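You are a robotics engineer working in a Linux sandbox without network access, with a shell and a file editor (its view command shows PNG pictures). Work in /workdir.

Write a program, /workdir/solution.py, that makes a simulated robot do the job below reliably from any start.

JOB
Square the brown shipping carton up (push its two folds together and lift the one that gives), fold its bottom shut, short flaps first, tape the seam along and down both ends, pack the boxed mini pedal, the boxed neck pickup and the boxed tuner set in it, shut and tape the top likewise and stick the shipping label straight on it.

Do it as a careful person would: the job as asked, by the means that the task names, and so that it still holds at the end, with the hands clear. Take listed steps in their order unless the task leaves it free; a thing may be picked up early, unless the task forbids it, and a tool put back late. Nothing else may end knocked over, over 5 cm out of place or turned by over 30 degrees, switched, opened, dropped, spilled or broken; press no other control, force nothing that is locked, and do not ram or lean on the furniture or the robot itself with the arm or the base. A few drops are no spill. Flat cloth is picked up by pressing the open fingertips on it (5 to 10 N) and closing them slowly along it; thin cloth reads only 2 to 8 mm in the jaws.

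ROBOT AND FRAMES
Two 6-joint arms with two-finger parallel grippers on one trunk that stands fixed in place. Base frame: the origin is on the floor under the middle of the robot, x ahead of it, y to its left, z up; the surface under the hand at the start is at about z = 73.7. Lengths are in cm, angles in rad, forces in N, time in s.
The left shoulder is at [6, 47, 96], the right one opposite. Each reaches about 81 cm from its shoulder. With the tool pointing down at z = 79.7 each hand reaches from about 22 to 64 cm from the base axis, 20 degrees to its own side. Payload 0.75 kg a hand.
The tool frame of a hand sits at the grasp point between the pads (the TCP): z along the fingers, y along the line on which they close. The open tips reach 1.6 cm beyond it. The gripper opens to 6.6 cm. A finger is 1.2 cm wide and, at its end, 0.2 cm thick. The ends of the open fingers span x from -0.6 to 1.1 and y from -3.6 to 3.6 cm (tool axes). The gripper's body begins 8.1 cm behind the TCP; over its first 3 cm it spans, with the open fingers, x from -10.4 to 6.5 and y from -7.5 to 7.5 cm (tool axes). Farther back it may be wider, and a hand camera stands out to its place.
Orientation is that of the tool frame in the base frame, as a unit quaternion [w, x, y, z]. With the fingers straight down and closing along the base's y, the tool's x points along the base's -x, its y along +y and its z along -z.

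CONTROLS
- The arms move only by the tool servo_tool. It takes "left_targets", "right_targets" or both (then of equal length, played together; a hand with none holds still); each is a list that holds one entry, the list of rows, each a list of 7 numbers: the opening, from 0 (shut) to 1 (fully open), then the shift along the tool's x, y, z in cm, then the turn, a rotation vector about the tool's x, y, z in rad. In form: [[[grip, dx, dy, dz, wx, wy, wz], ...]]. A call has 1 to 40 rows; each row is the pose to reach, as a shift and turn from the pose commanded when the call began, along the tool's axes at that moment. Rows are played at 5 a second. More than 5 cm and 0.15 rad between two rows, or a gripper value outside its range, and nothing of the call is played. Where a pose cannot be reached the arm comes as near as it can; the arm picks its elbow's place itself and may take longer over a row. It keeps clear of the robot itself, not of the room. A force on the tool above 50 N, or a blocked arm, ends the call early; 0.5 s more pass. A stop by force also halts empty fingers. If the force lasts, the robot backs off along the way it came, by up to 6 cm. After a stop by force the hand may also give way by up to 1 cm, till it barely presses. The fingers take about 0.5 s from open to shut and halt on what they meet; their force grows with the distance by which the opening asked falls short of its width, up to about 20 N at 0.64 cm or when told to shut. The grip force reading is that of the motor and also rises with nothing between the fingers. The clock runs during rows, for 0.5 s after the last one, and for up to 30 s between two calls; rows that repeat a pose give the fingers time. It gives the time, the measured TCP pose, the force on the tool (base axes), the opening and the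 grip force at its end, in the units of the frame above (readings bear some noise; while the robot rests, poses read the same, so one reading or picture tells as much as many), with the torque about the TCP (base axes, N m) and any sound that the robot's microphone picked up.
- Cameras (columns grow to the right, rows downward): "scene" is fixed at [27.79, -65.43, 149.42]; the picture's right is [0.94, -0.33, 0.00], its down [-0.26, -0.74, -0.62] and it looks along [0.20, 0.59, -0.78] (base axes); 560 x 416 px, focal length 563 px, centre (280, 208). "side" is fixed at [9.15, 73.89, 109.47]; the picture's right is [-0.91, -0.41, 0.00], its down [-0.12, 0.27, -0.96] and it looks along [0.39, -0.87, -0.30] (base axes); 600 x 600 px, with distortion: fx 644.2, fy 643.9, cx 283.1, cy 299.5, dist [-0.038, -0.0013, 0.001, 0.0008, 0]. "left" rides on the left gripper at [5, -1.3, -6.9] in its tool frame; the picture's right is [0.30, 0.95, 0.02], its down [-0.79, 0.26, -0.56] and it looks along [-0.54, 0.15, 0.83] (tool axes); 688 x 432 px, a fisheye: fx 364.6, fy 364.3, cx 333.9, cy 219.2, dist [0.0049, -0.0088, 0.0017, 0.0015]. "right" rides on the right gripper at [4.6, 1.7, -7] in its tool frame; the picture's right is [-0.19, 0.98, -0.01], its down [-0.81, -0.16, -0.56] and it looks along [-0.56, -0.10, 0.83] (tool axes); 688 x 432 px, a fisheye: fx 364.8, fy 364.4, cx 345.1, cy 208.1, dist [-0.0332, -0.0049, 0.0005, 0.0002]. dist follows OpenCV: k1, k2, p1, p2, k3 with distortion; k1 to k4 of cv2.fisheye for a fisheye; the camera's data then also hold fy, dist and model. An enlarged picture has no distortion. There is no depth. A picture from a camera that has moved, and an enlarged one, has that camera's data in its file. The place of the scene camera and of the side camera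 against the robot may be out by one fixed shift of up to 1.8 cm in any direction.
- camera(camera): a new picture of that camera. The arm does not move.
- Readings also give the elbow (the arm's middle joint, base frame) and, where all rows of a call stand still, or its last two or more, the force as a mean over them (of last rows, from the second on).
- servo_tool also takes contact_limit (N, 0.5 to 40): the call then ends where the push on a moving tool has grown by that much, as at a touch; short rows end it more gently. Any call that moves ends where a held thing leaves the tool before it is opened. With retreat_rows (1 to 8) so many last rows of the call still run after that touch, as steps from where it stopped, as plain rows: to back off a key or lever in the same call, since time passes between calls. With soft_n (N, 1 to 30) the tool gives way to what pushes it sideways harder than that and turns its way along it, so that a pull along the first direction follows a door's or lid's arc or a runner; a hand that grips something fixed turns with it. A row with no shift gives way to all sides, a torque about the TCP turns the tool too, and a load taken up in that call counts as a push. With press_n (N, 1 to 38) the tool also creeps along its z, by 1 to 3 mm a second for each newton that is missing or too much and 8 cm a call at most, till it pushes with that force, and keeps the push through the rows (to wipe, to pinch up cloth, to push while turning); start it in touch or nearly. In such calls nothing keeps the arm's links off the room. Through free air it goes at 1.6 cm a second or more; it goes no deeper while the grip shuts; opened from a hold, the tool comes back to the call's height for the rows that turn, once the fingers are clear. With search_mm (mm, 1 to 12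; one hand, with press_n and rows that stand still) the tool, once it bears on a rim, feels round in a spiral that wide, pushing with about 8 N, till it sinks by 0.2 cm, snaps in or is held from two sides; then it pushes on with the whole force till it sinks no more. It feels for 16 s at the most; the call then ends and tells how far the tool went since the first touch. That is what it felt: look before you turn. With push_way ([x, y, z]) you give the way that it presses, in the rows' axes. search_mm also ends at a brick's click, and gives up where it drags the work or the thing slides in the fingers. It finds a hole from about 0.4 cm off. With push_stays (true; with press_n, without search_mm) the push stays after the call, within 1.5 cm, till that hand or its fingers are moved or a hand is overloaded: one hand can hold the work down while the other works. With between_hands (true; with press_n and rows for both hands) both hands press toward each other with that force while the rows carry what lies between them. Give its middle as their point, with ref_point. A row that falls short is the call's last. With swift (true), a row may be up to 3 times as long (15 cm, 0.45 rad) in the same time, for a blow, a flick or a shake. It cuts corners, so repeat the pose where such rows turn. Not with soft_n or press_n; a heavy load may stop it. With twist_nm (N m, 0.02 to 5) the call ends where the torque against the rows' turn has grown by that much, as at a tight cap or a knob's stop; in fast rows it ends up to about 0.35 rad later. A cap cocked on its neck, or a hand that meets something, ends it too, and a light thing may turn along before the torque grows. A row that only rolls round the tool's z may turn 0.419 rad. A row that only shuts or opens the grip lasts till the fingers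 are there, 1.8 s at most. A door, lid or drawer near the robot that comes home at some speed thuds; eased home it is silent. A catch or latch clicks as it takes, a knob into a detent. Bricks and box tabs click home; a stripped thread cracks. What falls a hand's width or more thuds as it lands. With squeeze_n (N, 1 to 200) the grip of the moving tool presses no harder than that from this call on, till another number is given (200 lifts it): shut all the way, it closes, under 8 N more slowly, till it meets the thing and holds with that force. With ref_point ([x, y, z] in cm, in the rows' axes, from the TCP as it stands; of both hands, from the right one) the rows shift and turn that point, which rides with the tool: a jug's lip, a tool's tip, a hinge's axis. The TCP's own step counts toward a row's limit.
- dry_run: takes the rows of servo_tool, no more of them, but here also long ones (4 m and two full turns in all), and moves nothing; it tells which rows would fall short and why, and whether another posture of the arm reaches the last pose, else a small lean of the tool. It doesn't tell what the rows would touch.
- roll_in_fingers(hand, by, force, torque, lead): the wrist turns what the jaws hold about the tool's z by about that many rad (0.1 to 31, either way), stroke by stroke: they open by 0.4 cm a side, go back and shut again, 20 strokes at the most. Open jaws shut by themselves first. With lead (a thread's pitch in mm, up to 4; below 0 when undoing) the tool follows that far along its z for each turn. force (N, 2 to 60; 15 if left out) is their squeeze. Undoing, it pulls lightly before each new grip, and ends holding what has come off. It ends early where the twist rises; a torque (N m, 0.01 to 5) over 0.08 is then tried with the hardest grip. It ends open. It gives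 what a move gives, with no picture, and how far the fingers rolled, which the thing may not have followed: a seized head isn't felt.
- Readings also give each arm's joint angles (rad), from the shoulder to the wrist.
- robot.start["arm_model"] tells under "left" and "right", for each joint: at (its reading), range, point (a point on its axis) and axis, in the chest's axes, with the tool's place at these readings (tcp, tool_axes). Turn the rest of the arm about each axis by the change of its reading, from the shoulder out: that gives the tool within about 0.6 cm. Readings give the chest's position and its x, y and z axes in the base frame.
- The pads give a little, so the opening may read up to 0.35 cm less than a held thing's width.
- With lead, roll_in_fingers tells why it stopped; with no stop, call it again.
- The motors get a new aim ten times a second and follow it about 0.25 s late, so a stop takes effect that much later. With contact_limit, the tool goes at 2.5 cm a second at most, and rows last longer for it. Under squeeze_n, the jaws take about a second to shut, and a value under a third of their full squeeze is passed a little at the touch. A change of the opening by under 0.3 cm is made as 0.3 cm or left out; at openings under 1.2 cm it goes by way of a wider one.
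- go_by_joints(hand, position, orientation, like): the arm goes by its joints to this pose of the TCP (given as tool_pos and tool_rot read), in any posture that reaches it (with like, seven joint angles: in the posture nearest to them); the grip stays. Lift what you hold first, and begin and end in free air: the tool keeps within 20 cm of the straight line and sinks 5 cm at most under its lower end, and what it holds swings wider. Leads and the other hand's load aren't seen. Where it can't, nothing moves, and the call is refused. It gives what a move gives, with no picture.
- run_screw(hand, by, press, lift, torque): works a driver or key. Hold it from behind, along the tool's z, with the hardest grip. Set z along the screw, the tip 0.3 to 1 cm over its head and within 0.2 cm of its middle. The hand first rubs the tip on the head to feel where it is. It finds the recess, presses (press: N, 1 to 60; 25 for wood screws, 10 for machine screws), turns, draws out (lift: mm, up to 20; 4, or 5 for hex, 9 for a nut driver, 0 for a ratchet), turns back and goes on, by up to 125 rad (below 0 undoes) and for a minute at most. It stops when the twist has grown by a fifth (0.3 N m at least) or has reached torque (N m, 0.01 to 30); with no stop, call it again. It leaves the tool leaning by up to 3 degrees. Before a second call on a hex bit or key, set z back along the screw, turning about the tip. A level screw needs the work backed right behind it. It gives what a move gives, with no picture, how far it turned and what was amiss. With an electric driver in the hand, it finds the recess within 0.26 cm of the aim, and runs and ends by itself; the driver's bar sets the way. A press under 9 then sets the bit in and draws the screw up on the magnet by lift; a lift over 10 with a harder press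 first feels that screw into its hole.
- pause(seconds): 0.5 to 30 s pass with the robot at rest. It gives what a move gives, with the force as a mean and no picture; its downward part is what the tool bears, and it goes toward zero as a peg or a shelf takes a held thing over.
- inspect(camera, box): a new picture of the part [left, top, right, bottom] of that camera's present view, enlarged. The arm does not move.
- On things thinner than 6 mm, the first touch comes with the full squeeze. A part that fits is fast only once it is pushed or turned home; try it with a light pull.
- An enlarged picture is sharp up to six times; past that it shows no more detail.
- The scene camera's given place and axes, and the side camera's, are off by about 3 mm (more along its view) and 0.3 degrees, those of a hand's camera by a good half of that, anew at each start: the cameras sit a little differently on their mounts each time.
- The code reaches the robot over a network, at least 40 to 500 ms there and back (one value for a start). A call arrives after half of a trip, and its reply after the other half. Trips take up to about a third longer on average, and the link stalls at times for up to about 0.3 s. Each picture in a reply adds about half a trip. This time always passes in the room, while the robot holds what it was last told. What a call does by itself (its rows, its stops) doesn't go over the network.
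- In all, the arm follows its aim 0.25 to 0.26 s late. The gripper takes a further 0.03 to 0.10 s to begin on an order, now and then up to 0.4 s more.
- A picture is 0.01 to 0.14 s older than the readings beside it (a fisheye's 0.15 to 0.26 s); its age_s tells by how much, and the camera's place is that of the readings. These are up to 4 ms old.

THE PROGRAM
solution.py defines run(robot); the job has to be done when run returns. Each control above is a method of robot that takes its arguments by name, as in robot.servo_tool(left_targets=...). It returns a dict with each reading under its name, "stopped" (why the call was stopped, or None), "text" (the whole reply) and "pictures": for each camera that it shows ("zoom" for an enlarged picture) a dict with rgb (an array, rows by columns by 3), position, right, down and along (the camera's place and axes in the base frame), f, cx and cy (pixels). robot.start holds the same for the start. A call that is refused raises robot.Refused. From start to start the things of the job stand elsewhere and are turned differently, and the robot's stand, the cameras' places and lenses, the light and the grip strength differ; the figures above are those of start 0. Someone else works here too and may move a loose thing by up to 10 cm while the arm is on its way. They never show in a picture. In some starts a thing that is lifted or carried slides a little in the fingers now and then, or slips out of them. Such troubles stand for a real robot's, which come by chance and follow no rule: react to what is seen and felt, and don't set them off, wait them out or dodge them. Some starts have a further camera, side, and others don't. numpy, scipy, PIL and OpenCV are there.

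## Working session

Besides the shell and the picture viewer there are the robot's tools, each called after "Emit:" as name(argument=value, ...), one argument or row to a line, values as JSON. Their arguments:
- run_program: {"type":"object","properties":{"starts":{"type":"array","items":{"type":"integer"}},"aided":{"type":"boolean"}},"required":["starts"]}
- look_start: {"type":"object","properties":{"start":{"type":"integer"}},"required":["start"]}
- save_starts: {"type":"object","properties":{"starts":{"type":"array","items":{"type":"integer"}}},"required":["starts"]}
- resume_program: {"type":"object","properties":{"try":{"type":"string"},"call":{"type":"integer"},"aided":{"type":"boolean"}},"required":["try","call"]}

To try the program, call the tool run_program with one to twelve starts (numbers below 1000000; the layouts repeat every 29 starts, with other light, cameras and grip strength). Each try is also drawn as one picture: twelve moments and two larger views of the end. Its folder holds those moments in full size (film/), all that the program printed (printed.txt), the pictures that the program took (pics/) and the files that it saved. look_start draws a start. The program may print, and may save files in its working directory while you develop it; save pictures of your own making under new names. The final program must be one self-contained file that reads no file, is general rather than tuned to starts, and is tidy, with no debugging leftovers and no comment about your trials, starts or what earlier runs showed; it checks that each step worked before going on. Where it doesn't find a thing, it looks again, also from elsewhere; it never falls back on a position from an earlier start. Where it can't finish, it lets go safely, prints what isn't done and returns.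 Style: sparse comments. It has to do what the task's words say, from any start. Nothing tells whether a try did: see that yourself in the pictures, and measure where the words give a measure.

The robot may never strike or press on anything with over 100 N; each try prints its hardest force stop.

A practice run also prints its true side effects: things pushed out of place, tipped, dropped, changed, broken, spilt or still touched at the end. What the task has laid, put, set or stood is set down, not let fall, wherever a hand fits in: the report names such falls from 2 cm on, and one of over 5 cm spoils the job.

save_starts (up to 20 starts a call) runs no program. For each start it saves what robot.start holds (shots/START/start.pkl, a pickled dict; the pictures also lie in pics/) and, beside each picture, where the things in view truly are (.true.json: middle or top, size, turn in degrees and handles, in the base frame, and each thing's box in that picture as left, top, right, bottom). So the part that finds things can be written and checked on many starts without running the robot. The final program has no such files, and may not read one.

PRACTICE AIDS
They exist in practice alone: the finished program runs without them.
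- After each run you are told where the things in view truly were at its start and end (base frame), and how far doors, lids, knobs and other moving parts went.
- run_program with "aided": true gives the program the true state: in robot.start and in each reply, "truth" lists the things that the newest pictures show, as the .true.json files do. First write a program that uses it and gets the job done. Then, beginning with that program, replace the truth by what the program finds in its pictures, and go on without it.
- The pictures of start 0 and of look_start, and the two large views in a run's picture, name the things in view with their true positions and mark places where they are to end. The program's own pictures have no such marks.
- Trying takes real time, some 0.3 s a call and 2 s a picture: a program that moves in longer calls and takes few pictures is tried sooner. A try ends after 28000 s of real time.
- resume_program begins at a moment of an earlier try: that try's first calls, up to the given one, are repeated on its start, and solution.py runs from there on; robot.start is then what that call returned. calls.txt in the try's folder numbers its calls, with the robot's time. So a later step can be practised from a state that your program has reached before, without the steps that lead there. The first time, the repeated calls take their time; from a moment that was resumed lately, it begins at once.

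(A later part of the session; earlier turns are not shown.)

```bash
cd /workdir && sed -n 1,420p src/f_job.py
```

```text
# ---------------------------------------------------------------- the job

HANGING = Rz(-PI / 2) @ Ry(PI / 2 + 0.17)  # canted, so that a push on the roller keeps the handle against the hand
CARRIED = vec(50, -34, 31, -1.9, PI / 2)
JAWS = 6.6
PACKING_GRASP = (0.43, 0, -0.5)
ANY_GRASP = sorted(product(np.arange(0, 0.71, 0.1), (0, -0.2, 0.2), (-0.5, -2, 1.5, -3.3, 3)),
                   key=lambda grasp: np.abs(grasp) @ (1, 4, 0.25))


def hinged(hinge, degrees, radius, lift):
    """A point over a flap that is folded inward from upright: its distance from the middle, and its height."""
    a = rad(degrees)
    return vec(hinge - radius * np.sin(a) + lift * np.cos(a), radius * np.cos(a) + lift * np.sin(a))


class Job(Bench):
    HOME, PACKING, SHELF, TAPING_YAW = vec(41, -6), vec(38, -3), vec(42, 24), -0.42

    def __init__(self, robot):
        super().__init__(robot)
        self.floor, self.held_gun, self.trim, self.nip_angle = {}, None, np.zeros(3), 0.0

    def steps(self):
        return [("finding the things", self.survey), ("making room", self.clear_bench),
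                ("squaring the carton up", self.square_up), ("folding the bottom shut", self.fold_shut),
                ("taping the bottom", self.seal), ("turning the carton over", self.turn_over),
                ("packing the three boxes", self.pack), ("folding the top shut", self.fold_shut),
                ("taping the top", self.seal), ("sticking the label on", self.stick_label)]

    def achieve(self, action, check=None, tries=3):
        """Repeats an action till it runs through, or, given a check, till that shows it has worked."""
        reason = "it did not come out right"
        for _ in range(tries):
            try:
                action()
                if not check:
                    return
            except Failed as trouble:
                reason = str(trouble)
                print("Setback:", reason)
                self.withdraw()
            if check and check():
                return
        raise Failed(reason)

    def withdraw(self):
        """Backs both hands off the work and puts back what they still hold."""
        for arm in self.arms:
            if arm.gap < 1:
                arm.unload()
        self.move({arm: Goal(arm.aim.p - 3 * arm.aim.R[:, 2] + UP, push=NO_PUSH) for arm in self.arms}, 6.0)
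        if self.left.origin:
            self.set_down(self.left.origin)
        if self.right.origin:
            self.put_gun_back()
        elif self.right.bend < 0:
            self.unflip()

    def let_go(self, arm, rise, grip=1.0):
        arm.unload()
        self.move({arm: Goal(grip=grip, push=NO_PUSH)}, hold=2)
        self.move({arm: Goal(arm.aim.p + rise * UP)}, 10.0)

    def rest(self):
        self.travel(self.both(lambda s: Goal(vec(30, 34 * s, self.table + 32), pointing(-0.5 * s, 0), 1.0)))

    def feel(self, goals, depth=2.0):
        """Lowers the fingertips from their goals till they touch; gives the height that each arm reads there."""
        heights, lags = {}, {arm: [] for arm in goals}
        for step in np.arange(0, depth, 0.2):
            moving = [arm for arm in goals if arm not in heights]
            self.move({arm: goals[arm]._replace(p=goals[arm].p - step * UP) for arm in moving}, 3.0)
            for arm in moving:
                lags[arm].append(arm.lag[2])
                if arm.lag[2] < min(max(lags[arm][-4:]) - 0.3, -0.25):
                    heights[arm] = arm.tip[2]
            if len(heights) == len(goals):
                return {arm: heights[arm] for arm in goals}
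        raise Failed("the fingers felt nothing")

    # ------------------------------------------------------------ the three boxes

    def box_grasp(self, name, packing, frame=None):
        """The first grasp across a box, by tilt, sideways lean and place along it, that the left hand has room for."""
        frame, size = frame or self.boxes[name], self.sizes[name]
        blocks = [(self.spot(self.label.at(3.2, 0, 0), self.label.yaw), FEEDER),
                  (self.spot(self.label.p, self.label.yaw), LABEL + FEEDER * UP)]
        blocks += [(self.spot(box.p, box.yaw), self.sizes[other] - 1.3) for other, box in self.boxes.items() if other != name]
        if self.posture:
            blocks.append((self.carton, vec(2 * END, 2 * SIDE, WALL + FLAP)))
        elif packing:
            blocks.append((self.spot(self.PACKING), vec(2 * SIDE, 2 * END, WALL + FLAP) + 2))

        def ease(goal):
            return min(self.left.ease(goal, 9), 0.1 * hand_room(goal, blocks) - 0.03)

        for tilt, sideways, along in [PACKING_GRASP] if packing else ANY_GRASP:
            goal = max((tip_at(frame.p + R @ vec(along, 0, size[2] / 2 - 2.4), R @ Rx(sideways) @ pointing(0, tilt), 1.0)
                        for R in (frame.R, frame.R @ Rz(PI))), key=ease)
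            if ease(goal) > (0.06 if packing and not self.posture else 0.02):
                return goal

    def take_box(self, name, packing):
        """Lifts a box; gives its frame in the tool's axes."""
        arm, size = self.left, self.sizes[name]
        shape, goal = box_shape(size), self.box_grasp(name, packing)
        if not goal:
            raise Failed(f"the {name} is out of reach")
        frame = self.confirm(name, arm, goal.shifted(5 * UP), shape, self.boxes[name])
        frame, trim = self.spot(frame.p, frame.yaw, size[2] / 2), arm.lag
        goal = Goal(*frame.then(self.boxes[name].relative(goal.frame))).shifted(trim)
        self.move({arm: goal.shifted(1.4 * UP)}, 6.0)
        if arm.lag[2] < trim[2] - 0.5 or not self.move({arm: goal}, 6.0):
            raise Failed(f"a finger landed on the {name}")
        self.move({arm: Goal(grip=0.0)}, hold=4, squeeze_n=14)
        if abs(arm.gap - size[1]) > 0.7:
            self.let_go(arm, 5)
            raise Failed(f"the fingers missed the {name}")
        up = unit(UP @ arm.now.R * (1, 0, 1))
        held = Frame(arm.now.frame.local(frame.p) * (1, 0, 1), np.c_[np.cross(Y, up), Y, up])
        arm.weight, arm.load, arm.origin = 1.5, held.world(shape.lines[:, 0]), goal
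        self.move({arm: goal.shifted(7 * UP)}, 8.0, hold=2)
        return self.see_held(name, arm, [self.look(arm)], shape, held, 0.02)

    @staticmethod
    def holding(frame, held, push=NO_PUSH):
        """The goal that brings a held thing to a frame."""
        R = frame.R @ held.R.T
        return Goal(frame.p - R @ held.p, R, None, push)

    def set_down(self, goal):
        self.travel({self.left: goal.shifted(2.5 * UP)})
        self.move({self.left: goal}, 4.0)
        self.let_go(self.left, 6)

    def needed_room(self):
        """Points of the bench that the carton and the hands are going to pass over."""
        turning = [self.spot(self.HOME, a).at(r, 0, 0) for a in np.arange(0, 2 * PI, 0.1) for r in (5, 10, 14, 17.5)]
        room = [turning, self.spot(self.PACKING).world(outline(-SIDE - 1, SIDE + 1, -END, END + 1))]
        if not self.posture:
            board = level_grid(np.linspace(-14, 14, 15), np.linspace(-29, 12, 15), 0.0).reshape(-1, 3)
            room += [self.between(self.carton, self.opening_place(), u).world(np.r_[board, outline(-2.5, 2.5, 12, 16.5)])
                     for u in (0.5, 0.75, 1)]
        return np.concatenate(room)

    def in_the_way(self, name):
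        room = gaps_to(self.boxes[name], self.sizes[name], self.needed_room()).min()
        return room < 0.7 or (not self.box_grasp(name, True) and self.box_grasp(name, False))

    def clear_bench(self):
        for name in sorted(BOXES, key=lambda name: -self.boxes[name].p[0]):
            if self.in_the_way(name):
                self.achieve(lambda: self.park(name), tries=4)

    def neighbours(self, name):
        """Points of the things that a box must not be set on or pushed against."""
        points = [box_shape(self.sizes[other]).placed(box).points() for other, box in self.boxes.items() if other != name]
        carton = outline(-END, END, -SIDE, SIDE) if self.posture else outline(-12, 12, -28, 11)
        return np.concatenate([self.label.world(FEEDER_OUTLINE), self.carton.world(carton), *points])

    def rake(self, name):
        """Presses the fingertips on a box that cannot be grasped, and slides it to where it can."""
        def press(frame, z, force):
            return tip_at(self.spot(frame.p, 0, size[2] + z).p, arm.upright(start.p), 0.0, -force * UP)

        def cost(path):
            pushed = sum((gaps_to(frame, size, others) < 0.3).sum() for frame in path)
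            return len(path) + pushed + 0.1 * norm(path[-1].p[:2] - self.SHELF)

        arm, start, size = self.left, self.boxes[name], self.sizes[name]
        others = np.concatenate([self.neighbours(name)] + 20 * [self.label.world(FEEDER_OUTLINE)])
        paths = [[Frame(start.p + d * Rz(heading) @ X, start.R) for d in range(2, reach, 2)]
                 for reach, heading in product((7, 11, 15, 19), np.arange(0, 2 * PI, 0.3))]
        for *_, before, end in sorted(paths, key=cost):
            if self.edge.local(end.p)[0] > 3 and self.box_grasp(name, False, before) and self.box_grasp(name, False, end):
                self.travel({arm: press(start, 2, 0)})
                self.move({arm: [press(start, 0.4, 0), press(start, 0.1, 5), press(end, 0.1, 5), press(end, 4, 0)]}, 4.0)
                self.boxes[name] = end
                return

    def park(self, name):
        """Moves a box to a bare part of the bench from where it is easy to pack."""
        self.see_box(name)
        if not self.box_grasp(name, False):
            self.rake(name)
            self.see_box(name)
        size, taken = self.sizes[name], np.r_[self.needed_room(), self.neighbours(name)]

        def cost(place):
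            overhang = 1 - self.edge.local(place.world(rectangle(-0.5, 0.5, -0.5, 0.5) * size))[:, 0].min()
            crowding = 2.5 - gaps_to(place, size, taken).min(), 0.8 - gaps_to(place, size, self.clutter).min(), overhang
            return np.clip(crowding, 0, 9) @ (10, 40, 10) + 0.05 * norm(place.p[:2] - self.SHELF)

        places = sorted((self.spot((x, y), yaw, size[2] / 2) for x in range(24, 64) for y in range(16, 50, 2)
                         for yaw in np.arange(-2.0, 1.2, 0.22)), key=cost)
        held = self.take_box(name, False)
        for place in places[:600]:
            goal = self.holding(place, held)
            if self.left.ease(goal, 6) > 0.03 and self.box_grasp(name, True, place):
                self.set_down(goal)
                self.boxes[name] = place
                return
        raise Failed(f"there is no room for the {name}")

    def stow(self, name, turn, route):
        """Takes a box into the carton; the route gives its middle's distance across the carton, and its height."""
        def at(y, z):
            return self.holding(Frame(self.carton.at(0, y, z), self.carton.R @ turn), held)

        arm = self.left
        if name == "mini pedal":
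            self.shove()
        self.ready_to_pack()
        self.see_box(name)
        if gaps_to(self.carton, vec(LONG, SHORT), self.boxes[name].p) == 0:
            return
        if not self.box_grasp(name, True):
            self.park(name)
            self.see_box(name)
        held, shape = self.take_box(name, True), box_shape(self.sizes[name])
        if not self.carton_unmoved(self.right):
            raise Failed("the carton has moved")
        held = self.see_held(name, arm, self.glance({arm: at(*route[0])}), shape, held, 0.02)
        self.move({arm: [at(*step) for step in route[:3]]}, 8.0)
        self.move({arm: [at(*step).shifted(arm.lag) for step in route[3:]]}, 4.0)
        seated = arm.now.frame.then(self.see_held(name, arm, [self.look(arm)], shape, held, 0.02))
        if self.carton.local(seated.p)[2] > route[-1][1] + 1:
            self.move({arm: [at(*step) for step in route[2::-1]]}, 8.0)
            raise Failed(f"the {name} did not go all the way in")
        arm.unload()
        self.move({arm: Goal(grip=min(1.0, (self.sizes[name][1] + 1) / JAWS))}, hold=2)
        self.move({arm: [Goal(arm.aim.p + 3 * self.carton.R @ turn @ UP), at(route[2][0], 23)]}, 8.0)
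        self.boxes[name] = Frame(self.carton.at(0, *route[-1]), self.carton.R @ turn)
        self.centre(name)

    def inside(self, x, y, z, push=NO_PUSH):
        """The goal for the shut left fingertips in the open carton; the hand leans away from the walls."""
        R = self.carton.R @ Rx(0.08 * y) @ pointing(0, 0.3 + 0.06 * x)
        return tip_at(self.carton.at(x, y, z), R, 0.0, self.carton.R @ push, PAD)

    def centre(self, name):
        """Looks where a box has come to lie, and rakes it back if it is in the way of a short flap."""
        size = self.sizes[name]
        for _ in range(4):
            views = self.glance({self.left: gaze(self.boxes[name].p, self.carton.yaw, 0.45, 30)})
            sighting = find(views, box_shape(size), self.boxes[name], 3, 0.3, 0.6)
            if sighting.support < 0.2:
                raise Failed(f"the {name} was not seen in the carton")
            x, y, z = self.carton.local(sighting.frame.at(0, 0, size[2] / 2))
            if abs(x) < 0.8:
                return
            near = 0.27 * np.sign(x) * np.abs(self.carton.R[:, 0] @ sighting.frame.R) @ size
            self.travel({self.left: self.inside(0, y / 2, z + 8)})
            self.move({self.left: [self.inside(near + x, y, z + 2), self.inside(near + x, y, z + 0.4),
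                                   self.inside(near + x, y, z, -3 * UP), self.inside(near, y, z, -3 * UP),
                                   self.inside(near, y, z + 2), self.inside(0, y / 2, z + 8)]}, 5.0)

    def ready_to_pack(self):
        self.see_carton((UPRIGHT, OPEN, self.carton.yaw))
        self.position(self.PACKING, -PI / 2, 2)

    def shove(self):
        """Pushes the first box up against the near wall, which the right hand backs from outside."""
        def outside(x, gap, force=0.0):
            R = self.carton.R @ pointing(PI / 2, 0.72)
            return tip_at(self.carton.at(x, -SIDE - gap, 9.3), R, 1.0, force * self.carton.R[:, 1])

        left, right = self.arms
        pushing = ((-0.7, 2.8), (-1.4, 2.8), (-1.6, 2.8), (-3.7, 2.8, -2.5 * Y), (-2.4, 3.5))
        backing = ((16, 2), (2, 2), (2, 0.5), (2, 0.3, 2.5), (2, 2), (16, 2))
        self.ready_to_pack()
        self.travel({left: self.inside(0, -0.7, 8), right: outside(16, 2)})
        self.move({left: [self.inside(0, *step) for step in pushing], right: [outside(*step) for step in backing]}, 6.0)
        self.move({left: self.inside(0, -2.4, 22)}, 10.0)

    def pack(self):
        """The boxes go in the middle, where they leave room to bend the short flaps down."""
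        def put(name, turn, *route):
            self.achieve(lambda: self.stow(name, turn, route), tries=5)

        put("neck pickup", Rx(-0.4), (-4, 24), (-4, 15), (-4, 9), (-4.5, 6), (-4.5, 3.4))
        put("mini pedal", Rz(PI / 2), (1.5, 23), (1.5, 19), (2.7, 15), (2.7, 8), (3.7, 7.5), (3.2, 7.5), (3.2, 2.4))
        put("tuner set", Rz(PI / 2), (1.5, 23), (1.5, 19), (2.3, 15), (2.3, 6.4))
        self.see_carton((UPRIGHT, OPEN, -PI / 2))

    # ------------------------------------------------------------ squaring up

    def opening_place(self):
        """A place for the flat carton that is near the robot, where the arms push hardest."""
        others = np.concatenate([self.gun.world(GUN_OUTLINE), self.label.world(FEEDER_OUTLINE)])

        def cost(place):
            x, y = np.concatenate([self.between(self.carton, place, u).local(others) for u in (0.33, 0.66, 1)]).T[:2]
            fingers = np.minimum(4 - np.abs(x), 27 - np.abs(y + 8.5))
            board = np.minimum(15 - np.abs(x), 22 - np.abs(y + 8.5))
            return place.p[0] + 0.3 * place.p[1] + 15 * abs(place.yaw) + np.maximum(fingers, board).clip(0).sum()

        return min((self.spot((x, y), yaw) for x in range(36, 44, 2) for y in range(-12, 4)
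                    for yaw in (-0.15, 0, 0.15)), key=cost)

    def drag(self, flat, target):
        """Presses both hands on the flat carton and slides it."""
        def press(u, z, force):
            places = self.both(lambda s: self.between(flat, target, u).at(0, 9 * s, z - 0.2 * s))
            return {arm: tip_at(p, arm.upright(p), 0.0, -force * UP) for arm, p in places.items()}

        self.travel(press(0, 3, 0))
        self.follow([press(0, 1.2, 0)] + [press(u, 1.1, 3) for u in np.linspace(0, 1, 5)] + [press(1, 4, 0)], 6.0)
        self.carton = target

    def poke(self, arm, frame, y, z, force=(0, 0), tilt=0.3):
        """The goal for the edge of the shut fingertips, used like a chisel on a fold."""
        p, R = frame.at(0, y, z + self.floor[arm]), frame.R @ Rx(-arm.side * tilt)
        forward = np.clip((norm(p + 21.6 * R[:, 2] - arm.shoulder) - 56.5) / 13, 0, 0.4)
        return tip_at(p, R @ pointing(0, forward), 0.0, frame.R @ vec(0, *force), vec(0, -0.2 * arm.side, 1.6))

    def folds(self, frame, angle, force=0.0, slack=0.0):
        """Goals for both hands on the two folds of the carton when it has opened by an angle."""
        lean = np.interp(angle, [55, 93], [0.3, 0.76])
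        y, z = -LONG / 2 - SHORT * np.cos(rad(angle)), BOARD + SHORT * np.sin(rad(angle))
        push = force * unit(vec(LONG / 2 - y, -z))
        return {self.left: self.poke(self.left, frame, LONG / 2 + slack, 0.3, (-push[0], 0), lean),
                self.right: self.poke(self.right, frame, y - slack, z, push, min(lean, 0.55))}

    def seat_on_folds(self, flat, nudge):
        """Sets the fingertips level with the two creases; a little higher or lower, the carton stays flat."""
        def beside(z):
            return {self.left: self.poke(self.left, flat, 13.3, z), self.right: self.poke(self.right, flat, -30.3, z)}

        self.floor = dict.fromkeys(self.arms, 0.0)
        self.travel(beside(2))
        felt = self.feel(beside(0.7))
        if max(abs(z - self.table) for z in felt.values()) > 0.65:
            return False
        for (arm, z), extra in zip(felt.items(), nudge):
            self.floor[arm] = z - self.table - 0.06 - 0.6 * abs(arm.aim.R[2, 0]) + extra
        wanted = self.folds(flat, 2)
        for _ in range(4):
            self.follow([self.folds(flat, 2, slack=1.2), self.folds(flat, 2, slack=0.3), self.folds(flat, 2, 3)], 2.5)
            errors = {arm: wanted[arm].p[2] - arm.now.p[2] for arm in self.arms}
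            if max(map(abs, errors.values())) < 0.08:
                break
            self.move(self.folds(flat, 2, slack=1.0), 2.5)
            self.floor = {arm: self.floor[arm] + np.clip(errors[arm], -0.3, 0.3) for arm in self.arms}
        return abs(self.span() - 41.35) < 0.7

    def span(self):
        return norm(self.left.tip - self.right.tip)

    def open_tube(self):
        """Pushes the two folds together and lifts the right one; gives the carton's frame."""
        for nudge in ((0, 0), (-0.08, 0.08), (0.06, 0.1), (0, -0.1), (-0.1, 0), (0.1, 0), (0, 0.18), (0, 0)):
            flat, place = self.see_flat(), self.opening_place()
            if norm(flat.p - place.p) + 15 * abs(flat.yaw - place.yaw) > 3:
                self.drag(flat, place)
                flat = self.see_flat()
            if self.seat_on_folds(flat, nudge):
                self.follow([self.folds(self.between(flat, place, u), 2, 5) for u in np.linspace(0, 1, 4)], 6.0)
                self.carton, flat, most = place, place, 640 / (place.p[0] - 6 + 29 * abs(place.yaw))
                steps = ((9, 7), (9, 13), (11, most), (20, 9), (35, 6))
                if (all(self.move(self.folds(flat, *step), 3.5) and self.span() > 38.6 for step in steps)
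                        and self.span() < 40.2):
                    return flat
                self.follow([self.folds(flat, 6, 4), self.folds(flat, 2, 3)], 5.0)
            self.move(self.folds(flat, 2, slack=1.5), 4.0)
        raise Failed("the carton would not open")

    def erect(self):
        """Opens the carton and bends the tube past square, so that it stays when it springs back."""
        flat = self.open_tube()
        home = self.spot((36, max(self.gun.world(GUN_OUTLINE)[:, 1].max() + 17, -17)))
        self.follow([self.folds(flat, angle, 6) for angle in (45, 55)]
                    + [self.folds(home, angle, 6) for angle in (55, 68, 80, 93)], 6.0)

        def corner(angle, force):
            return self.poke(self.right, home, -LONG / 2 - SHORT * np.cos(rad(angle)),
                             BOARD + SHORT * np.sin(rad(angle)), (0, -force), 0.45)

        self.move({self.right: corner(96, 15)}, 4.0)
        self.move({self.left: [self.poke(self.left, home, y, z, tilt=0.76)
                               for y, z in ((12.7, 0.6), (15, 8), (28, 16))]}, 10.0)
        self.move({self.right: [corner(*step) for step in ((103, 14), (111, 12), (120, 10), (128, 9), (135, 9))]},
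                  6.0, hold=25)
        self.move({self.right: [corner(angle, 5) for angle in (130, 118, 106, 95, 87)]}, 6.0)
        self.move({self.right: [self.poke(self.right, home, y, z, tilt=0.55) for y, z in ((-13.5, 19.5), (-20, 24))]}, 8.0)
        self.carton, self.posture = home, LYING

    def square_up(self):
        def stands():
            self.see_carton((LYING, OPEN, 0), (INVERTED, OPEN, -PI / 2))
            return self.posture == INVERTED

        self.achieve(self.erect)
        self.see_carton((LYING, OPEN, 0))
        self.achieve(self.stand_up, stands)

    # ------------------------------------------------------------ turning the carton

    def clasp(self, frame, roll, half, force=0.0):
        """Goals for two open hands that hold the carton between their fingertips, which grip only if set square."""
        tilt = PI / 2 - 0.12 * np.cos(roll)
        return self.both(lambda s: tip_at(frame.at(0, s * half, 0), frame.R @ Ry(roll) @ pointing(-s * PI / 2, tilt),
                                          0.7, -s * force * frame.R[:, 1]))

    def carry_carton(self, route, half):
        """Clasps the carton and takes it along a route of frames, midway between the hands, and rolls."""
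        self.travel(self.clasp(*route[0], half + 3))
        self.follow([self.clasp(*route[0], half + gap, force) for gap, force in ((0.3, 0), (0, 7))], 6.0)
        for part, speed in ((route[1:-1], 8.0), (route[-1:], 4.0)):
            if abs(self.span() - 2 * half) > 1.2 or not self.follow([self.clasp(*step, half, 7) for step in part], speed):
                raise Failed("the hands did not hold the carton")
        self.move({arm: [Goal(push=NO_PUSH), Goal(arm.aim.p - 3 * arm.aim.R[:, 2])] for arm in self.arms}, 6.0)

    def tumble(self, start, end, half, rolls):
        """Gives the carton a quarter turn just above the bench."""
        route = []
        for u in np.linspace(0, 1, 7):
            height = (vec(start.p[2], end.p[2]) - self.table) @ vec(np.cos(u * PI / 2), np.sin(u * PI / 2))
            frame = self.between(start, end, u)
```

```bash
cd /workdir && sed -n 420,850p src/f_job.py
```

```text
            frame = self.between(start, end, u)
            route.append((self.spot(frame.p, frame.yaw, height + 1.8), np.interp(u, [0, 1], rolls)))
        self.carry_carton([(start, rolls[0]), *route, (end, rolls[1])], half)

    def stand_up(self):
        """Stands the lying tube on its top flaps."""
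        self.tumble(self.spot(self.carton.p, self.carton.yaw, SIDE + 2),
                    self.spot(self.HOME + (2, 0), 0, FLAP + WALL / 2), END, (0, PI / 2))
        self.carton, self.posture, self.flaps = self.spot(self.HOME, -PI / 2), INVERTED, OPEN

    def quarter_turn(self):
        """Turns the carton from its top flaps onto an end, or from there onto its taped bottom."""
        if self.posture == INVERTED:
            self.tumble(self.spot(self.carton.p, self.carton.yaw, 14.5), self.spot(self.HOME - (3, 0), 0, END),
                        SIDE, (PI / 2, 0))
            self.carton, self.posture, self.flaps = self.spot(self.HOME - (7.5, 0)), ON_END, OPEN
        else:
            self.tumble(self.spot(self.carton.at(9.45, 0, 0), self.carton.yaw, 14), self.spot(self.HOME - (3, 0), 0, 9.45),
                        SIDE, (PI / 2, 0))
            self.carton, self.posture = self.spot(self.HOME), UPRIGHT

    def turn_over(self):
        def upright():
            self.see_carton((INVERTED, SHUT, 0), (ON_END, OPEN, 0), (UPRIGHT, OPEN, 0))
            return self.posture == UPRIGHT

        self.achieve(self.quarter_turn, upright, tries=5)

    def swivel(self, target):
        """Pinches the upright long flap on the right and slides the carton to the target."""
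        def pinch(u, rise, grip):
            frame = self.between(start, target, u)
            return Goal(frame.at(0, y, self.rim + rise), frame.R @ DOWN, grip, NO_PUSH)

        start, y = self.carton, -hinged(SIDE - BOARD / 2, np.clip(self.flaps[3], -20, 20), 6, 0)[0]
        self.travel({self.right: pinch(0, 12.5, 0.8)})
        self.move({self.right: pinch(0, 5.5, 0.8)}, 8.0)
        self.move({self.right: Goal(grip=0.0)}, hold=3, squeeze_n=200)
        self.move({self.right: [pinch(u, 5.7, 0.0) for u in np.linspace(0, 1, 13)]}, 8.0)
        self.let_go(self.right, 7.5, 0.6)
        self.carton = target

    def slide(self, target):
        """Sets the open hands round two opposite corners of the carton and slides it to the target."""
        def fork(u, gap):
            frame = self.between(start, target, u)
            return self.both(lambda s: tip_at(frame.world(s * corner * vec(END + gap, SIDE + gap, 0) + height * UP),
                                              frame.R @ pointing(np.arctan2(*-s * corner[1::-1]), 1.0), 0.7))

        start, height = self.carton, min(self.rim - 2, FLAP + 1.7)
        corner = max((vec(x, y, 0) for x, y in product((-1, 1), repeat=2)),
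                     key=lambda corner: self.between(start, target, 0.5).R @ corner @ (-1, 2, 0))
        self.travel(fork(0, 1.5))
        self.follow([fork(0, -1), *(fork(u, -1.6) for u in np.linspace(0, 1, 6)), fork(1, 1.5)], 6.0)
        self.carton = target

    def position(self, xy, yaw, tolerance=1.5):
        """Brings the standing carton to a place, unless it is near enough."""
        def near():
            return norm(self.carton.p - target.p) < tolerance and abs(wrap(self.carton.yaw - yaw)) < tolerance / 14

        def shift():
            floppy, askew = self.posture == INVERTED and self.flaps[0] < 45, abs(wrap(self.carton.yaw - yaw)) > 0.6
            (self.swivel if self.flaps[3] < 20 and (floppy or askew) else self.slide)(target)

        target = self.spot(xy, yaw)
        if not near():
            self.achieve(shift, lambda: self.see_carton((self.posture, self.flaps, yaw)) and near(), tries=4)

    # ------------------------------------------------------------ flaps

    def crease(self, bend, angles):
        """Leads both hands through the angles, each pushing as hard as its flap needs; tells if they got through."""
        forces = vec(3.5, 3.5)
        self.travel(bend(0, off=4))
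        self.follow([bend(0), bend(2, 2)], 6.0)
        for goals in (bend(angle, 1.0) for angle in angles):
            for _ in range(4):
                self.move({arm: goal._replace(push=force * goal.push)
                           for (arm, goal), force in zip(goals.items(), forces)}, 6.0)
                behind = vec(*[arm.lag @ goal.push for arm, goal in goals.items()])
                forces = np.clip(forces + 1.3 * behind, 1.5, 9)
                if behind.max() < 0.6:
                    break
            else:
                return False
        return True

    def fold_short_flaps(self):
        """Bends the short flaps far past level, since they spring back; square fingertips keep the carton square."""
        top = self.spot(self.carton.p, self.carton.yaw + PI / 2, self.rim - BOARD)

        def bend(angle, force=0.0, off=0.0):
            y, z = hinged(END - BOARD / 2 + off, angle, 6.3, np.interp(angle, [60, 90], [0.2, 0.5]))
            tilt = np.interp(angle, [0, 60, 125, 160], [PI / 2, 0.52, 0.5, 0.25])
            return self.both(lambda s: tip_at(top.at(0, s * y, z), top.R @ pointing(-s * PI / 2, tilt), 0.9,
                                              -force * top.R @ vec(0, s * np.cos(rad(angle)), np.sin(rad(angle)))))

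        if self.crease(bend, (15, 30, 45, 60, 78, 95, 110, 125, 140)):
            self.move(bend(155, 4), 6.0, hold=25)
            self.follow([bend(angle) for angle in (140, 125, 105, 85)], 10.0)
        self.follow([bend(60), bend(30, off=2)], 10.0)

    def fold_long_flaps(self):
        """Folds both long flaps at once, so that the carton does not slide."""
        top = self.spot(self.carton.p, self.carton.yaw, self.rim)

        def bend(angle, force=0.0, off=0.0):
            y, z = hinged(SIDE - BOARD / 2 + off, angle, 6, np.interp(angle, [0, 90], [0.5, 0.9]))
            return self.both(lambda s: tip_at(top.at(0, s * y, z), top.R @ pointing(-s * PI / 2, 1.1), 0.5,
                                              -force * top.R @ vec(0, s * np.cos(rad(angle)), np.sin(rad(angle)))))

        if self.crease(bend, (15, 30, 45, 60, 75)):
            self.move(bend(88, 4.5), 6.0, hold=20)
        self.move({arm: arm.aim.above(top.p[2] + FLAP + 2) for arm in self.arms}, 10.0)

    def fold_shut(self):
        def short_flaps_down():
            self.see_carton((self.posture, HALF_SHUT, -PI / 2))
            return min(self.flaps[::2]) > 80

        def long_flaps_down():
            self.see_carton((self.posture, FOLDED, self.carton.yaw))
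            return min(self.flaps[1::2]) > enough.pop()

        def fold():
            if max(self.flaps[1::2]) < 20:
                self.position(self.HOME, -PI / 2, 6)
                self.achieve(self.fold_short_flaps, short_flaps_down)
            self.position(self.HOME, self.TAPING_YAW)
            self.fold_long_flaps()

        enough = [33, 39, 42]
        self.achieve(fold, long_flaps_down, len(enough))

    # ------------------------------------------------------------ tape

    def gun_goal(self, attitude):
        """The goal for an attitude of the gun: its handle's place, its heading and its dip."""
        x, y, z, heading, dip = attitude
        R = Rz(heading) @ Ry(dip)
        return self.holding(Frame(vec(x, y, self.table + z) - R @ HANDLE, R), self.held_gun)

    def gun_route(self):
        """From where the gun lies to where it hangs; it is nose-heavy, so its nose stays low till it is steep."""
        def eased(attitude):
            goals = [self.gun_goal(attitude - vec(0, 0, 0, 0, less)) for less in np.arange(0, 0.8, 0.05)]
            return max(goals, key=lambda goal: min(0.15, self.right.ease(goal, 3)))

        x, y, _ = self.gun.world(HANDLE)
        rising = [(x, y, z, self.gun.yaw, dip) for z, dip in ((7, 0.33), (11, 0.55), (14.6, 0.8), (17.2, 1.05))]
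        swinging = np.linspace((x, y, 23, self.gun.yaw, 1.05), CARRIED, 7)
        return [eased(attitude) for attitude in (*rising, *swinging)]

    def take_gun(self):
        """Lifts the gun by its handle, about which it may swing down a little."""
        def grasp():
            return tip_at(self.gun.world(HANDLE + (0.2, 0, -1.75)), self.gun.R @ pointing(0, 0.22), 0.7, tip=PAD)

        arm, self.trim = self.right, np.zeros(3)
        self.see_gun()
        gun = self.confirm("tape gun", arm, grasp().shifted(7 * UP), GUN_SHAPE, self.gun)
        self.gun = self.spot(gun.p, gun.yaw, 3.05)
        self.move({arm: grasp().shifted(arm.lag)}, 6.0)
        self.move({arm: Goal(grip=0.0)}, hold=4, squeeze_n=200)
        if abs(arm.gap - 1.8) > 0.7:
            self.let_go(arm, 8)
            raise Failed("the fingers missed the tape gun's handle")
        self.held_gun = Frame(np.zeros(3), Ry(0.33)).then(arm.now.frame.relative(self.gun))
        arm.weight, arm.balance, arm.origin = 4.0, vec(-8, 0, 1), grasp()
        arm.load = self.held_gun.world(GUN_SHAPE.lines[:, 0])
        self.move({arm: self.gun_route()}, 10.0)
        if arm.gap < 1:
            raise Failed("the tape gun slipped out of the fingers")
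        self.travel({arm: self.rolling(6, 9, 0)})
        self.see_held_gun(self.gun_views())
        if self.held_gun.local(PAD)[2] > -1.3 or arm.ease(self.rolling(END + 2, 1.5, 0)) < -0.1:
            raise Failed("the tape gun has slid in the fingers")

    def unflip(self):
        """Takes the right hand up and to its own side, with the wrist bent the usual way."""
        arm = self.right
        self.move({arm: arm.aim.above(self.safe_height(arm, arm.aim.frame))})
        self.body.sweep(arm, arm.solve(*self.gun_goal(CARRIED + (0, 0, self.rim - 7, 0, 0)).frame))

    def put_gun_back(self):
        arm = self.right
        self.unflip()
        self.move({arm: [goal.shifted(2.7 * UP) for goal in self.gun_route()[::-1]]}, 10.0)
        self.move({arm: Goal(*arm.origin.frame)}, 6.0)
        self.let_go(arm, 10, 0.8)

    def gun_views(self):
        target = self.right.now.frame.then(self.held_gun).at(9, -3, 0)
        return [self.glance({self.left: gaze(target, self.left.bearing(target) + turn, tilt, 33)})[0]
                for turn, tilt in ((-0.65, 1.2), (0.1, 0.9))]

    def see_held_gun(self, views):
        arm = self.right
        self.held_gun = self.see_held("tape gun", arm, views, GUN_SHAPE, self.held_gun, 0.08)
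        arm.contact, arm.balance = self.held_gun.world(ROLLER), self.held_gun.at(2, 0, 0)

    @property
    def top(self):
        return self.spot(self.carton.p, self.carton.yaw, self.rim + BOARD)

    def rolling(self, x, z, lean, force=(0, 0), sway=0.0):
        """The goal that has the gun's roller at x and z in the plane of the seam."""
        top = self.top
        R = top.R @ Rx(-sway) @ Ry(-lean) @ HANGING
        return self.holding(Frame(top.world(self.trim + (x, 0, z)) - R @ ROLLER, R), self.held_gun,
                            top.R @ vec(force[0], 0, force[1]))

    def roll(self, *steps, speed=4.0):
        """Leads the roller through the steps and trims away what the arm gives; tells where the roller seems to be."""
        arm, (x, z, *_), self.body.heard = self.right, steps[-1], ""
        if not self.move({arm: [self.rolling(*step) for step in steps]}, speed):
            raise Failed("the tape gun was held up")
        place = self.top.local(arm.now.frame.world(arm.contact))
        self.trim = np.clip(self.trim + 0.6 * ((x, 0, z) - place), -1.5, 1.5) * (0, 1, z < 0)
        return place

    def land(self, x, z, lean, force):
        self.trim = np.zeros(3)
        return self.roll((x, z, lean), (x, z, lean, force))

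    def hold_carton(self, x, y, azimuth, tilt, grip):
        R = self.top.R @ pointing(azimuth, tilt)
        self.travel({self.left: tip_at(self.top.at(x, y, 7), R, grip)})
        self.move({self.left: [tip_at(self.top.at(x, y, z), R, grip, -force * UP)
                               for z, force in ((1.0, 4), (0.8 * np.sin(tilt), 12))]}, 5.0)

    def release_carton(self):
        self.move({self.left: [Goal(self.left.aim.p + self.top.R @ way, push=NO_PUSH) for way in ((0, 0, 3), (0, 8, 7))]}, 10.0)

    def take_bearings(self):
        """The gun has play between the fingers; the left hand looks where it now is, and takes hold again."""
        self.release_carton()
        views = self.gun_views()
        self.see_held_gun(views)
        self.track_shut_carton(views)
        self.hold_carton(2, 4.5, -1.0, 0.55, 0.6)

    def flip_wrist(self, x):
        """Leans the gun on through the pose in which the wrist is straight, with the roller just above the seam."""
        def crook(angles):
            q = arm.solve(*self.rolling(x, z, angles[0], sway=angles[1]).frame)
            return q[4] * vec(np.cos(q[3]), np.sin(q[3]))

        arm, z = self.right, ROLLER_RADIUS + 0.7
        lean, sway = least_squares(crook, [0.25, 0.0]).x
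        self.roll((x, z, lean - 0.3), (x, z, lean - 0.25, (0, 0), sway), (x, z, lean - 0.15, (0, 0), sway))
        self.body.sweep(arm, arm.solve(*self.rolling(x, z, lean + 0.15, sway=sway).frame, bend=-1))
        self.roll((x, z, lean + 0.25, (0, 0), sway), (x, z, 0.6))

    def tape_far_end(self):
        """Presses the roller low on the far wall till tape is heard to leave the roll, and takes it up to the edge."""
        wall = END + ROLLER_RADIUS
        self.hold_carton(-3, 0, -0.3, 0.6, 1.0)
        self.track_shut_carton([self.look(self.left)])
        self.roll((END, 3.5, 0), (wall + 1.5, 1.5, 0), (wall + 1, -5.2, -0.1), speed=8.0)
        self.roll((wall - 0.3, -5.2, -0.1))
        for force in (4.5, 6, 7.5):
            self.roll((wall - 2.4, -3.7, -0.1, (-force, 0)))
            if "rip" in self.body.heard:
                break
        for z in (-2.5, -0.8):
            self.roll((wall - 2.4, z, -0.1, (-force - 0.7, 1)))
        self.roll((wall - 0.5, -0.8, -0.1))

    def mount_top(self):
        """Draws the strip over the far edge; if the gun has twisted, its roller sinks past the edge or catches on it."""
        r = ROLLER_RADIUS
        for x in END - vec(2.8, 4.2):
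            self.roll((END + 0.8, r + 1.3, -0.1), (x, r + 1.3, -0.1))
            if self.land(x, r, -0.1, (0, -8))[2] > r - 0.8 and self.roll((x - 2.5, r, 0, (-1, -8)))[0] < x - 1:
                return
            self.roll((x + 2, r + 0.7, -0.1))
        raise Failed("the tape gun's roller did not get onto the top")

    def tape_seam(self):
        """Rolls along the seam; where no tape is heard to leave the roll, the gun has swung aside."""
        r = ROLLER_RADIUS
        self.roll((3.2, r, 0, (-1, -8)))
        self.hold_carton(6, 5, -1.3, 1.1, 0.4)
        for x in (-1, -7):
            self.roll((x, r, 0, (-1, -8)))
        self.flip_wrist(-7)
        for force in (6, 5, 8):
            self.take_bearings()
            self.roll((-6, r + 0.7, 0.6))
            self.land(-6, r, 0.6, (0, -force))
            self.roll((0.9 - END, r, 0.6, (-0.5, -force)))
            if "rip" in self.body.heard:
                return
            self.roll((0.9 - END, r + 1.5, 0.6), (-7, r + 1, 0.6))

    def tape_near_end(self):
        """Takes the strip over the edge and down the near wall; a first touch takes up the gun's play."""
        r, wall = ROLLER_RADIUS, END + ROLLER_RADIUS
        self.roll((0.9 - END, r + 1, 0.6), (-END, r + 1, 1.1), (-wall - 0.7, r, 1.1), (-wall - 0.7, -0.6, 1.1))
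        self.roll((1.5 - wall, -0.6, 1.1, (3.5, 0)))
        for force in (4.5, 5.5, 6.5):
            self.roll((0.5 - wall, -0.6, 1.1))
            self.take_bearings()
            self.roll((-wall - 0.5, -0.5, 1.1))
            self.land(1 - wall, -0.5, 1.1, (force, 0))
            for z in (-2.2, -4.3):
                self.roll((1 - wall, z, 1.1, (force, -1)))
            if "rip" in self.body.heard:
                return

    def cut_tape(self):
        """Tilts the gun till its blade snaps the strip."""
        wall = END + ROLLER_RADIUS
        for lean in (0.9, 0.8, 0.7, 0.6):
            self.roll((0.5 - wall, -4.2, lean, (6, 0)))
            if "snap" in self.body.heard and "rip" not in self.body.heard:
                break
        self.roll((-wall - 1, -3.5, 0.8), (-wall - 2, 4, 0.8))
        self.release_carton()
        self.move({self.left: Goal(self.left.aim.p + vec(0, 10, 4)), self.right: self.rolling(-12, 8, 0.7)})

    def taped(self):
        """Whether tape runs along the seam and down both ends."""
        views = self.see_carton((self.posture, SHUT, self.TAPING_YAW))
        self.flaps = FOLDED
        if find(views, TAPE_SHAPE, self.top, 1.6, 0.1).support < 0.15:
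            return False
        far, near = (Frame(self.carton.at(x, 0, self.rim), self.carton.R) for x in (END, -END))
        legs = np.zeros(2)
        for turn, tilt in ((-0.1, 0), (0.05, -0.15), (0, 0.2)):
            if legs.min() < 3.3:
                views = self.glance({self.right: gaze(far.p - 4 * UP, 1.95 + turn, 0.9 + tilt, 26),
                                     self.left: gaze(near.p - 4 * UP, -0.9 - turn, 0.6 + tilt, 26)})
                legs = np.maximum(legs, [*map(tape_leg, views, (far, near))])
        return legs.min() >= 3.3

    def seal(self):
        def run_strip():
            self.position(self.HOME, self.TAPING_YAW)
            self.achieve(self.take_gun, tries=4)
            if not self.carton_unmoved(self.left):
                raise Failed("the carton has moved")
            self.tape_far_end()
            self.mount_top()
            self.tape_seam()
            self.tape_near_end()
            self.cut_tape()
            self.put_gun_back()

        self.achieve(run_strip, self.taped)

    # ------------------------------------------------------------ label

    def nip(self, label, x, z, grip=0.0, pitch=0.3):
        """The goal for the left fingertips, one above the other, on the label's near end and aimed at its middle."""
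        R, y = label.R @ pointing(self.nip_angle, PI / 2 - pitch, -PI / 2), min(-4.2 * np.tan(self.nip_angle), 2)
        return tip_at(label.at(-4.2, y, z) + x * unit(R[:, 2] * (1, 1, 0)), R, grip, tip=PAD)

    def take_label(self):
        """Draws the label off the feeder by the end that stands out."""
        def comfort(angle):
            self.nip_angle = angle
            goals = self.nip(self.label, 0, 0), self.nip(self.label, -4, 1)
            room = min(hand_room(goal, [(self.carton, vec(2 * END, 2 * SIDE, WALL + 1))]) for goal in goals)
            return min(0.15, 0.05 * room, *(arm.ease(goal, 8) for goal in goals)) - 0.05 * abs(angle)

        arm = self.left
        self.see_label()
        self.nip_angle = max(np.arange(-0.8, 0.3, 0.1), key=comfort)
        self.confirm("label", arm, self.nip(self.label, -4, 4, 0.5), FEEDER_SHAPE, self.label)
        self.move({arm: [self.nip(self.label, x, z, 0.5) for x, z in ((-4, 1), (0, -0.2))]}, 5.0)
        self.move({arm: Goal(grip=0.0)}, hold=4, squeeze_n=200)
        self.move({arm: [self.nip(self.label, x, z) for x, z in ((-0.5, 2), (-1.8, 5), (-6, 13))]}, 6.0)

    def label_place(self):
        return self.spot(self.carton.at(0, 4.1, 0), self.carton.yaw, self.rim + BOARD / 2)

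    def aim_label(self):
        """Holds the label over the carton; gives its place, corrected for any slip between the fingers."""
        if not self.carton_unmoved(self.right):
            self.see_carton((UPRIGHT, SHUT, self.TAPING_YAW), arms=[self.right])
        self.travel({self.left: self.nip(self.label_place(), 1.2, 9)})
        views = [self.glance({self.right: gaze(self.label_place().at(0, 0, 4), azimuth, 0.8, 36)})[0] for azimuth in (1.6, 1.0)]
        held = self.nip(level(np.zeros(4)), 0, 0, pitch=0).frame.relative(level(np.zeros(4)))
        slip = self.see_held("label", self.left, views, drooping_label(), held, 0.05).relative(held)
        return self.label_place().then(level(vec(*slip.p[:2], 0, slip.yaw)))

    def lay_label(self):
        """The left hand lays the label along the left top flap, and the right hand presses it on."""
        def dab(x):
            R = place.R @ pointing(PI / 2, 0.45)
            return [tip_at(place.at(x, 0, z), R, 0.55, -force * UP) for z, force in ((2.5, 0), (0.5, 0), (0.4, 6), (2.5, 0))]

        left, right = self.arms
        self.take_label()
        aim, place = self.aim_label(), self.label_place()
        self.move({left: [self.nip(aim, x, z, 0.0, pitch)
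                          for x, z, pitch in ((1.2, 9, 0.3), (1.2, 4.5, 0.3), (0.5, 3, 0.35), (0.1, 1.2, 0.45))]}, 4.0)
        self.travel({right: dab(2.5)[0]})
        self.move({right: dab(2.5)[:3]}, 4.0)
        self.move({left: self.nip(aim, 0.1, 1.8, 0.2, 0.45)}, 4.0, hold=2)
        self.move({left: [self.nip(aim, x, z, 0.2, 0.45) for x, z in ((-4, 2), (-10, 8))]}, 5.0)
        self.move({right: dab(2.5)[3:] + [goal for x in (-3.8, 0, 4.2) for goal in dab(x)]}, 6.0)
        self.let_go(right, 8)

    def stick_label(self):
        def labelled():
            views = self.see_carton((UPRIGHT, SHUT, self.TAPING_YAW))
            return find(views, LABEL_SHAPE, self.label_place(), 6, 0.1).support > 0.25

        self.achieve(self.lay_label, labelled)


def run(robot):
    job = Job(robot)
    steps = job.steps()
    try:
        while steps:
            steps[0][1]()
            steps.pop(0)
    except (Failed, robot.Refused) as trouble:
        print(f"Gave up, because {trouble}. Not done:", ", ".join(name for name, _ in steps))
    for wind_up in [job.withdraw] * bool(steps) + [job.rest]:
        try:
            wind_up()
        except (Failed, robot.Refused) as trouble:
            print("The hands may not be clear:", trouble)
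```

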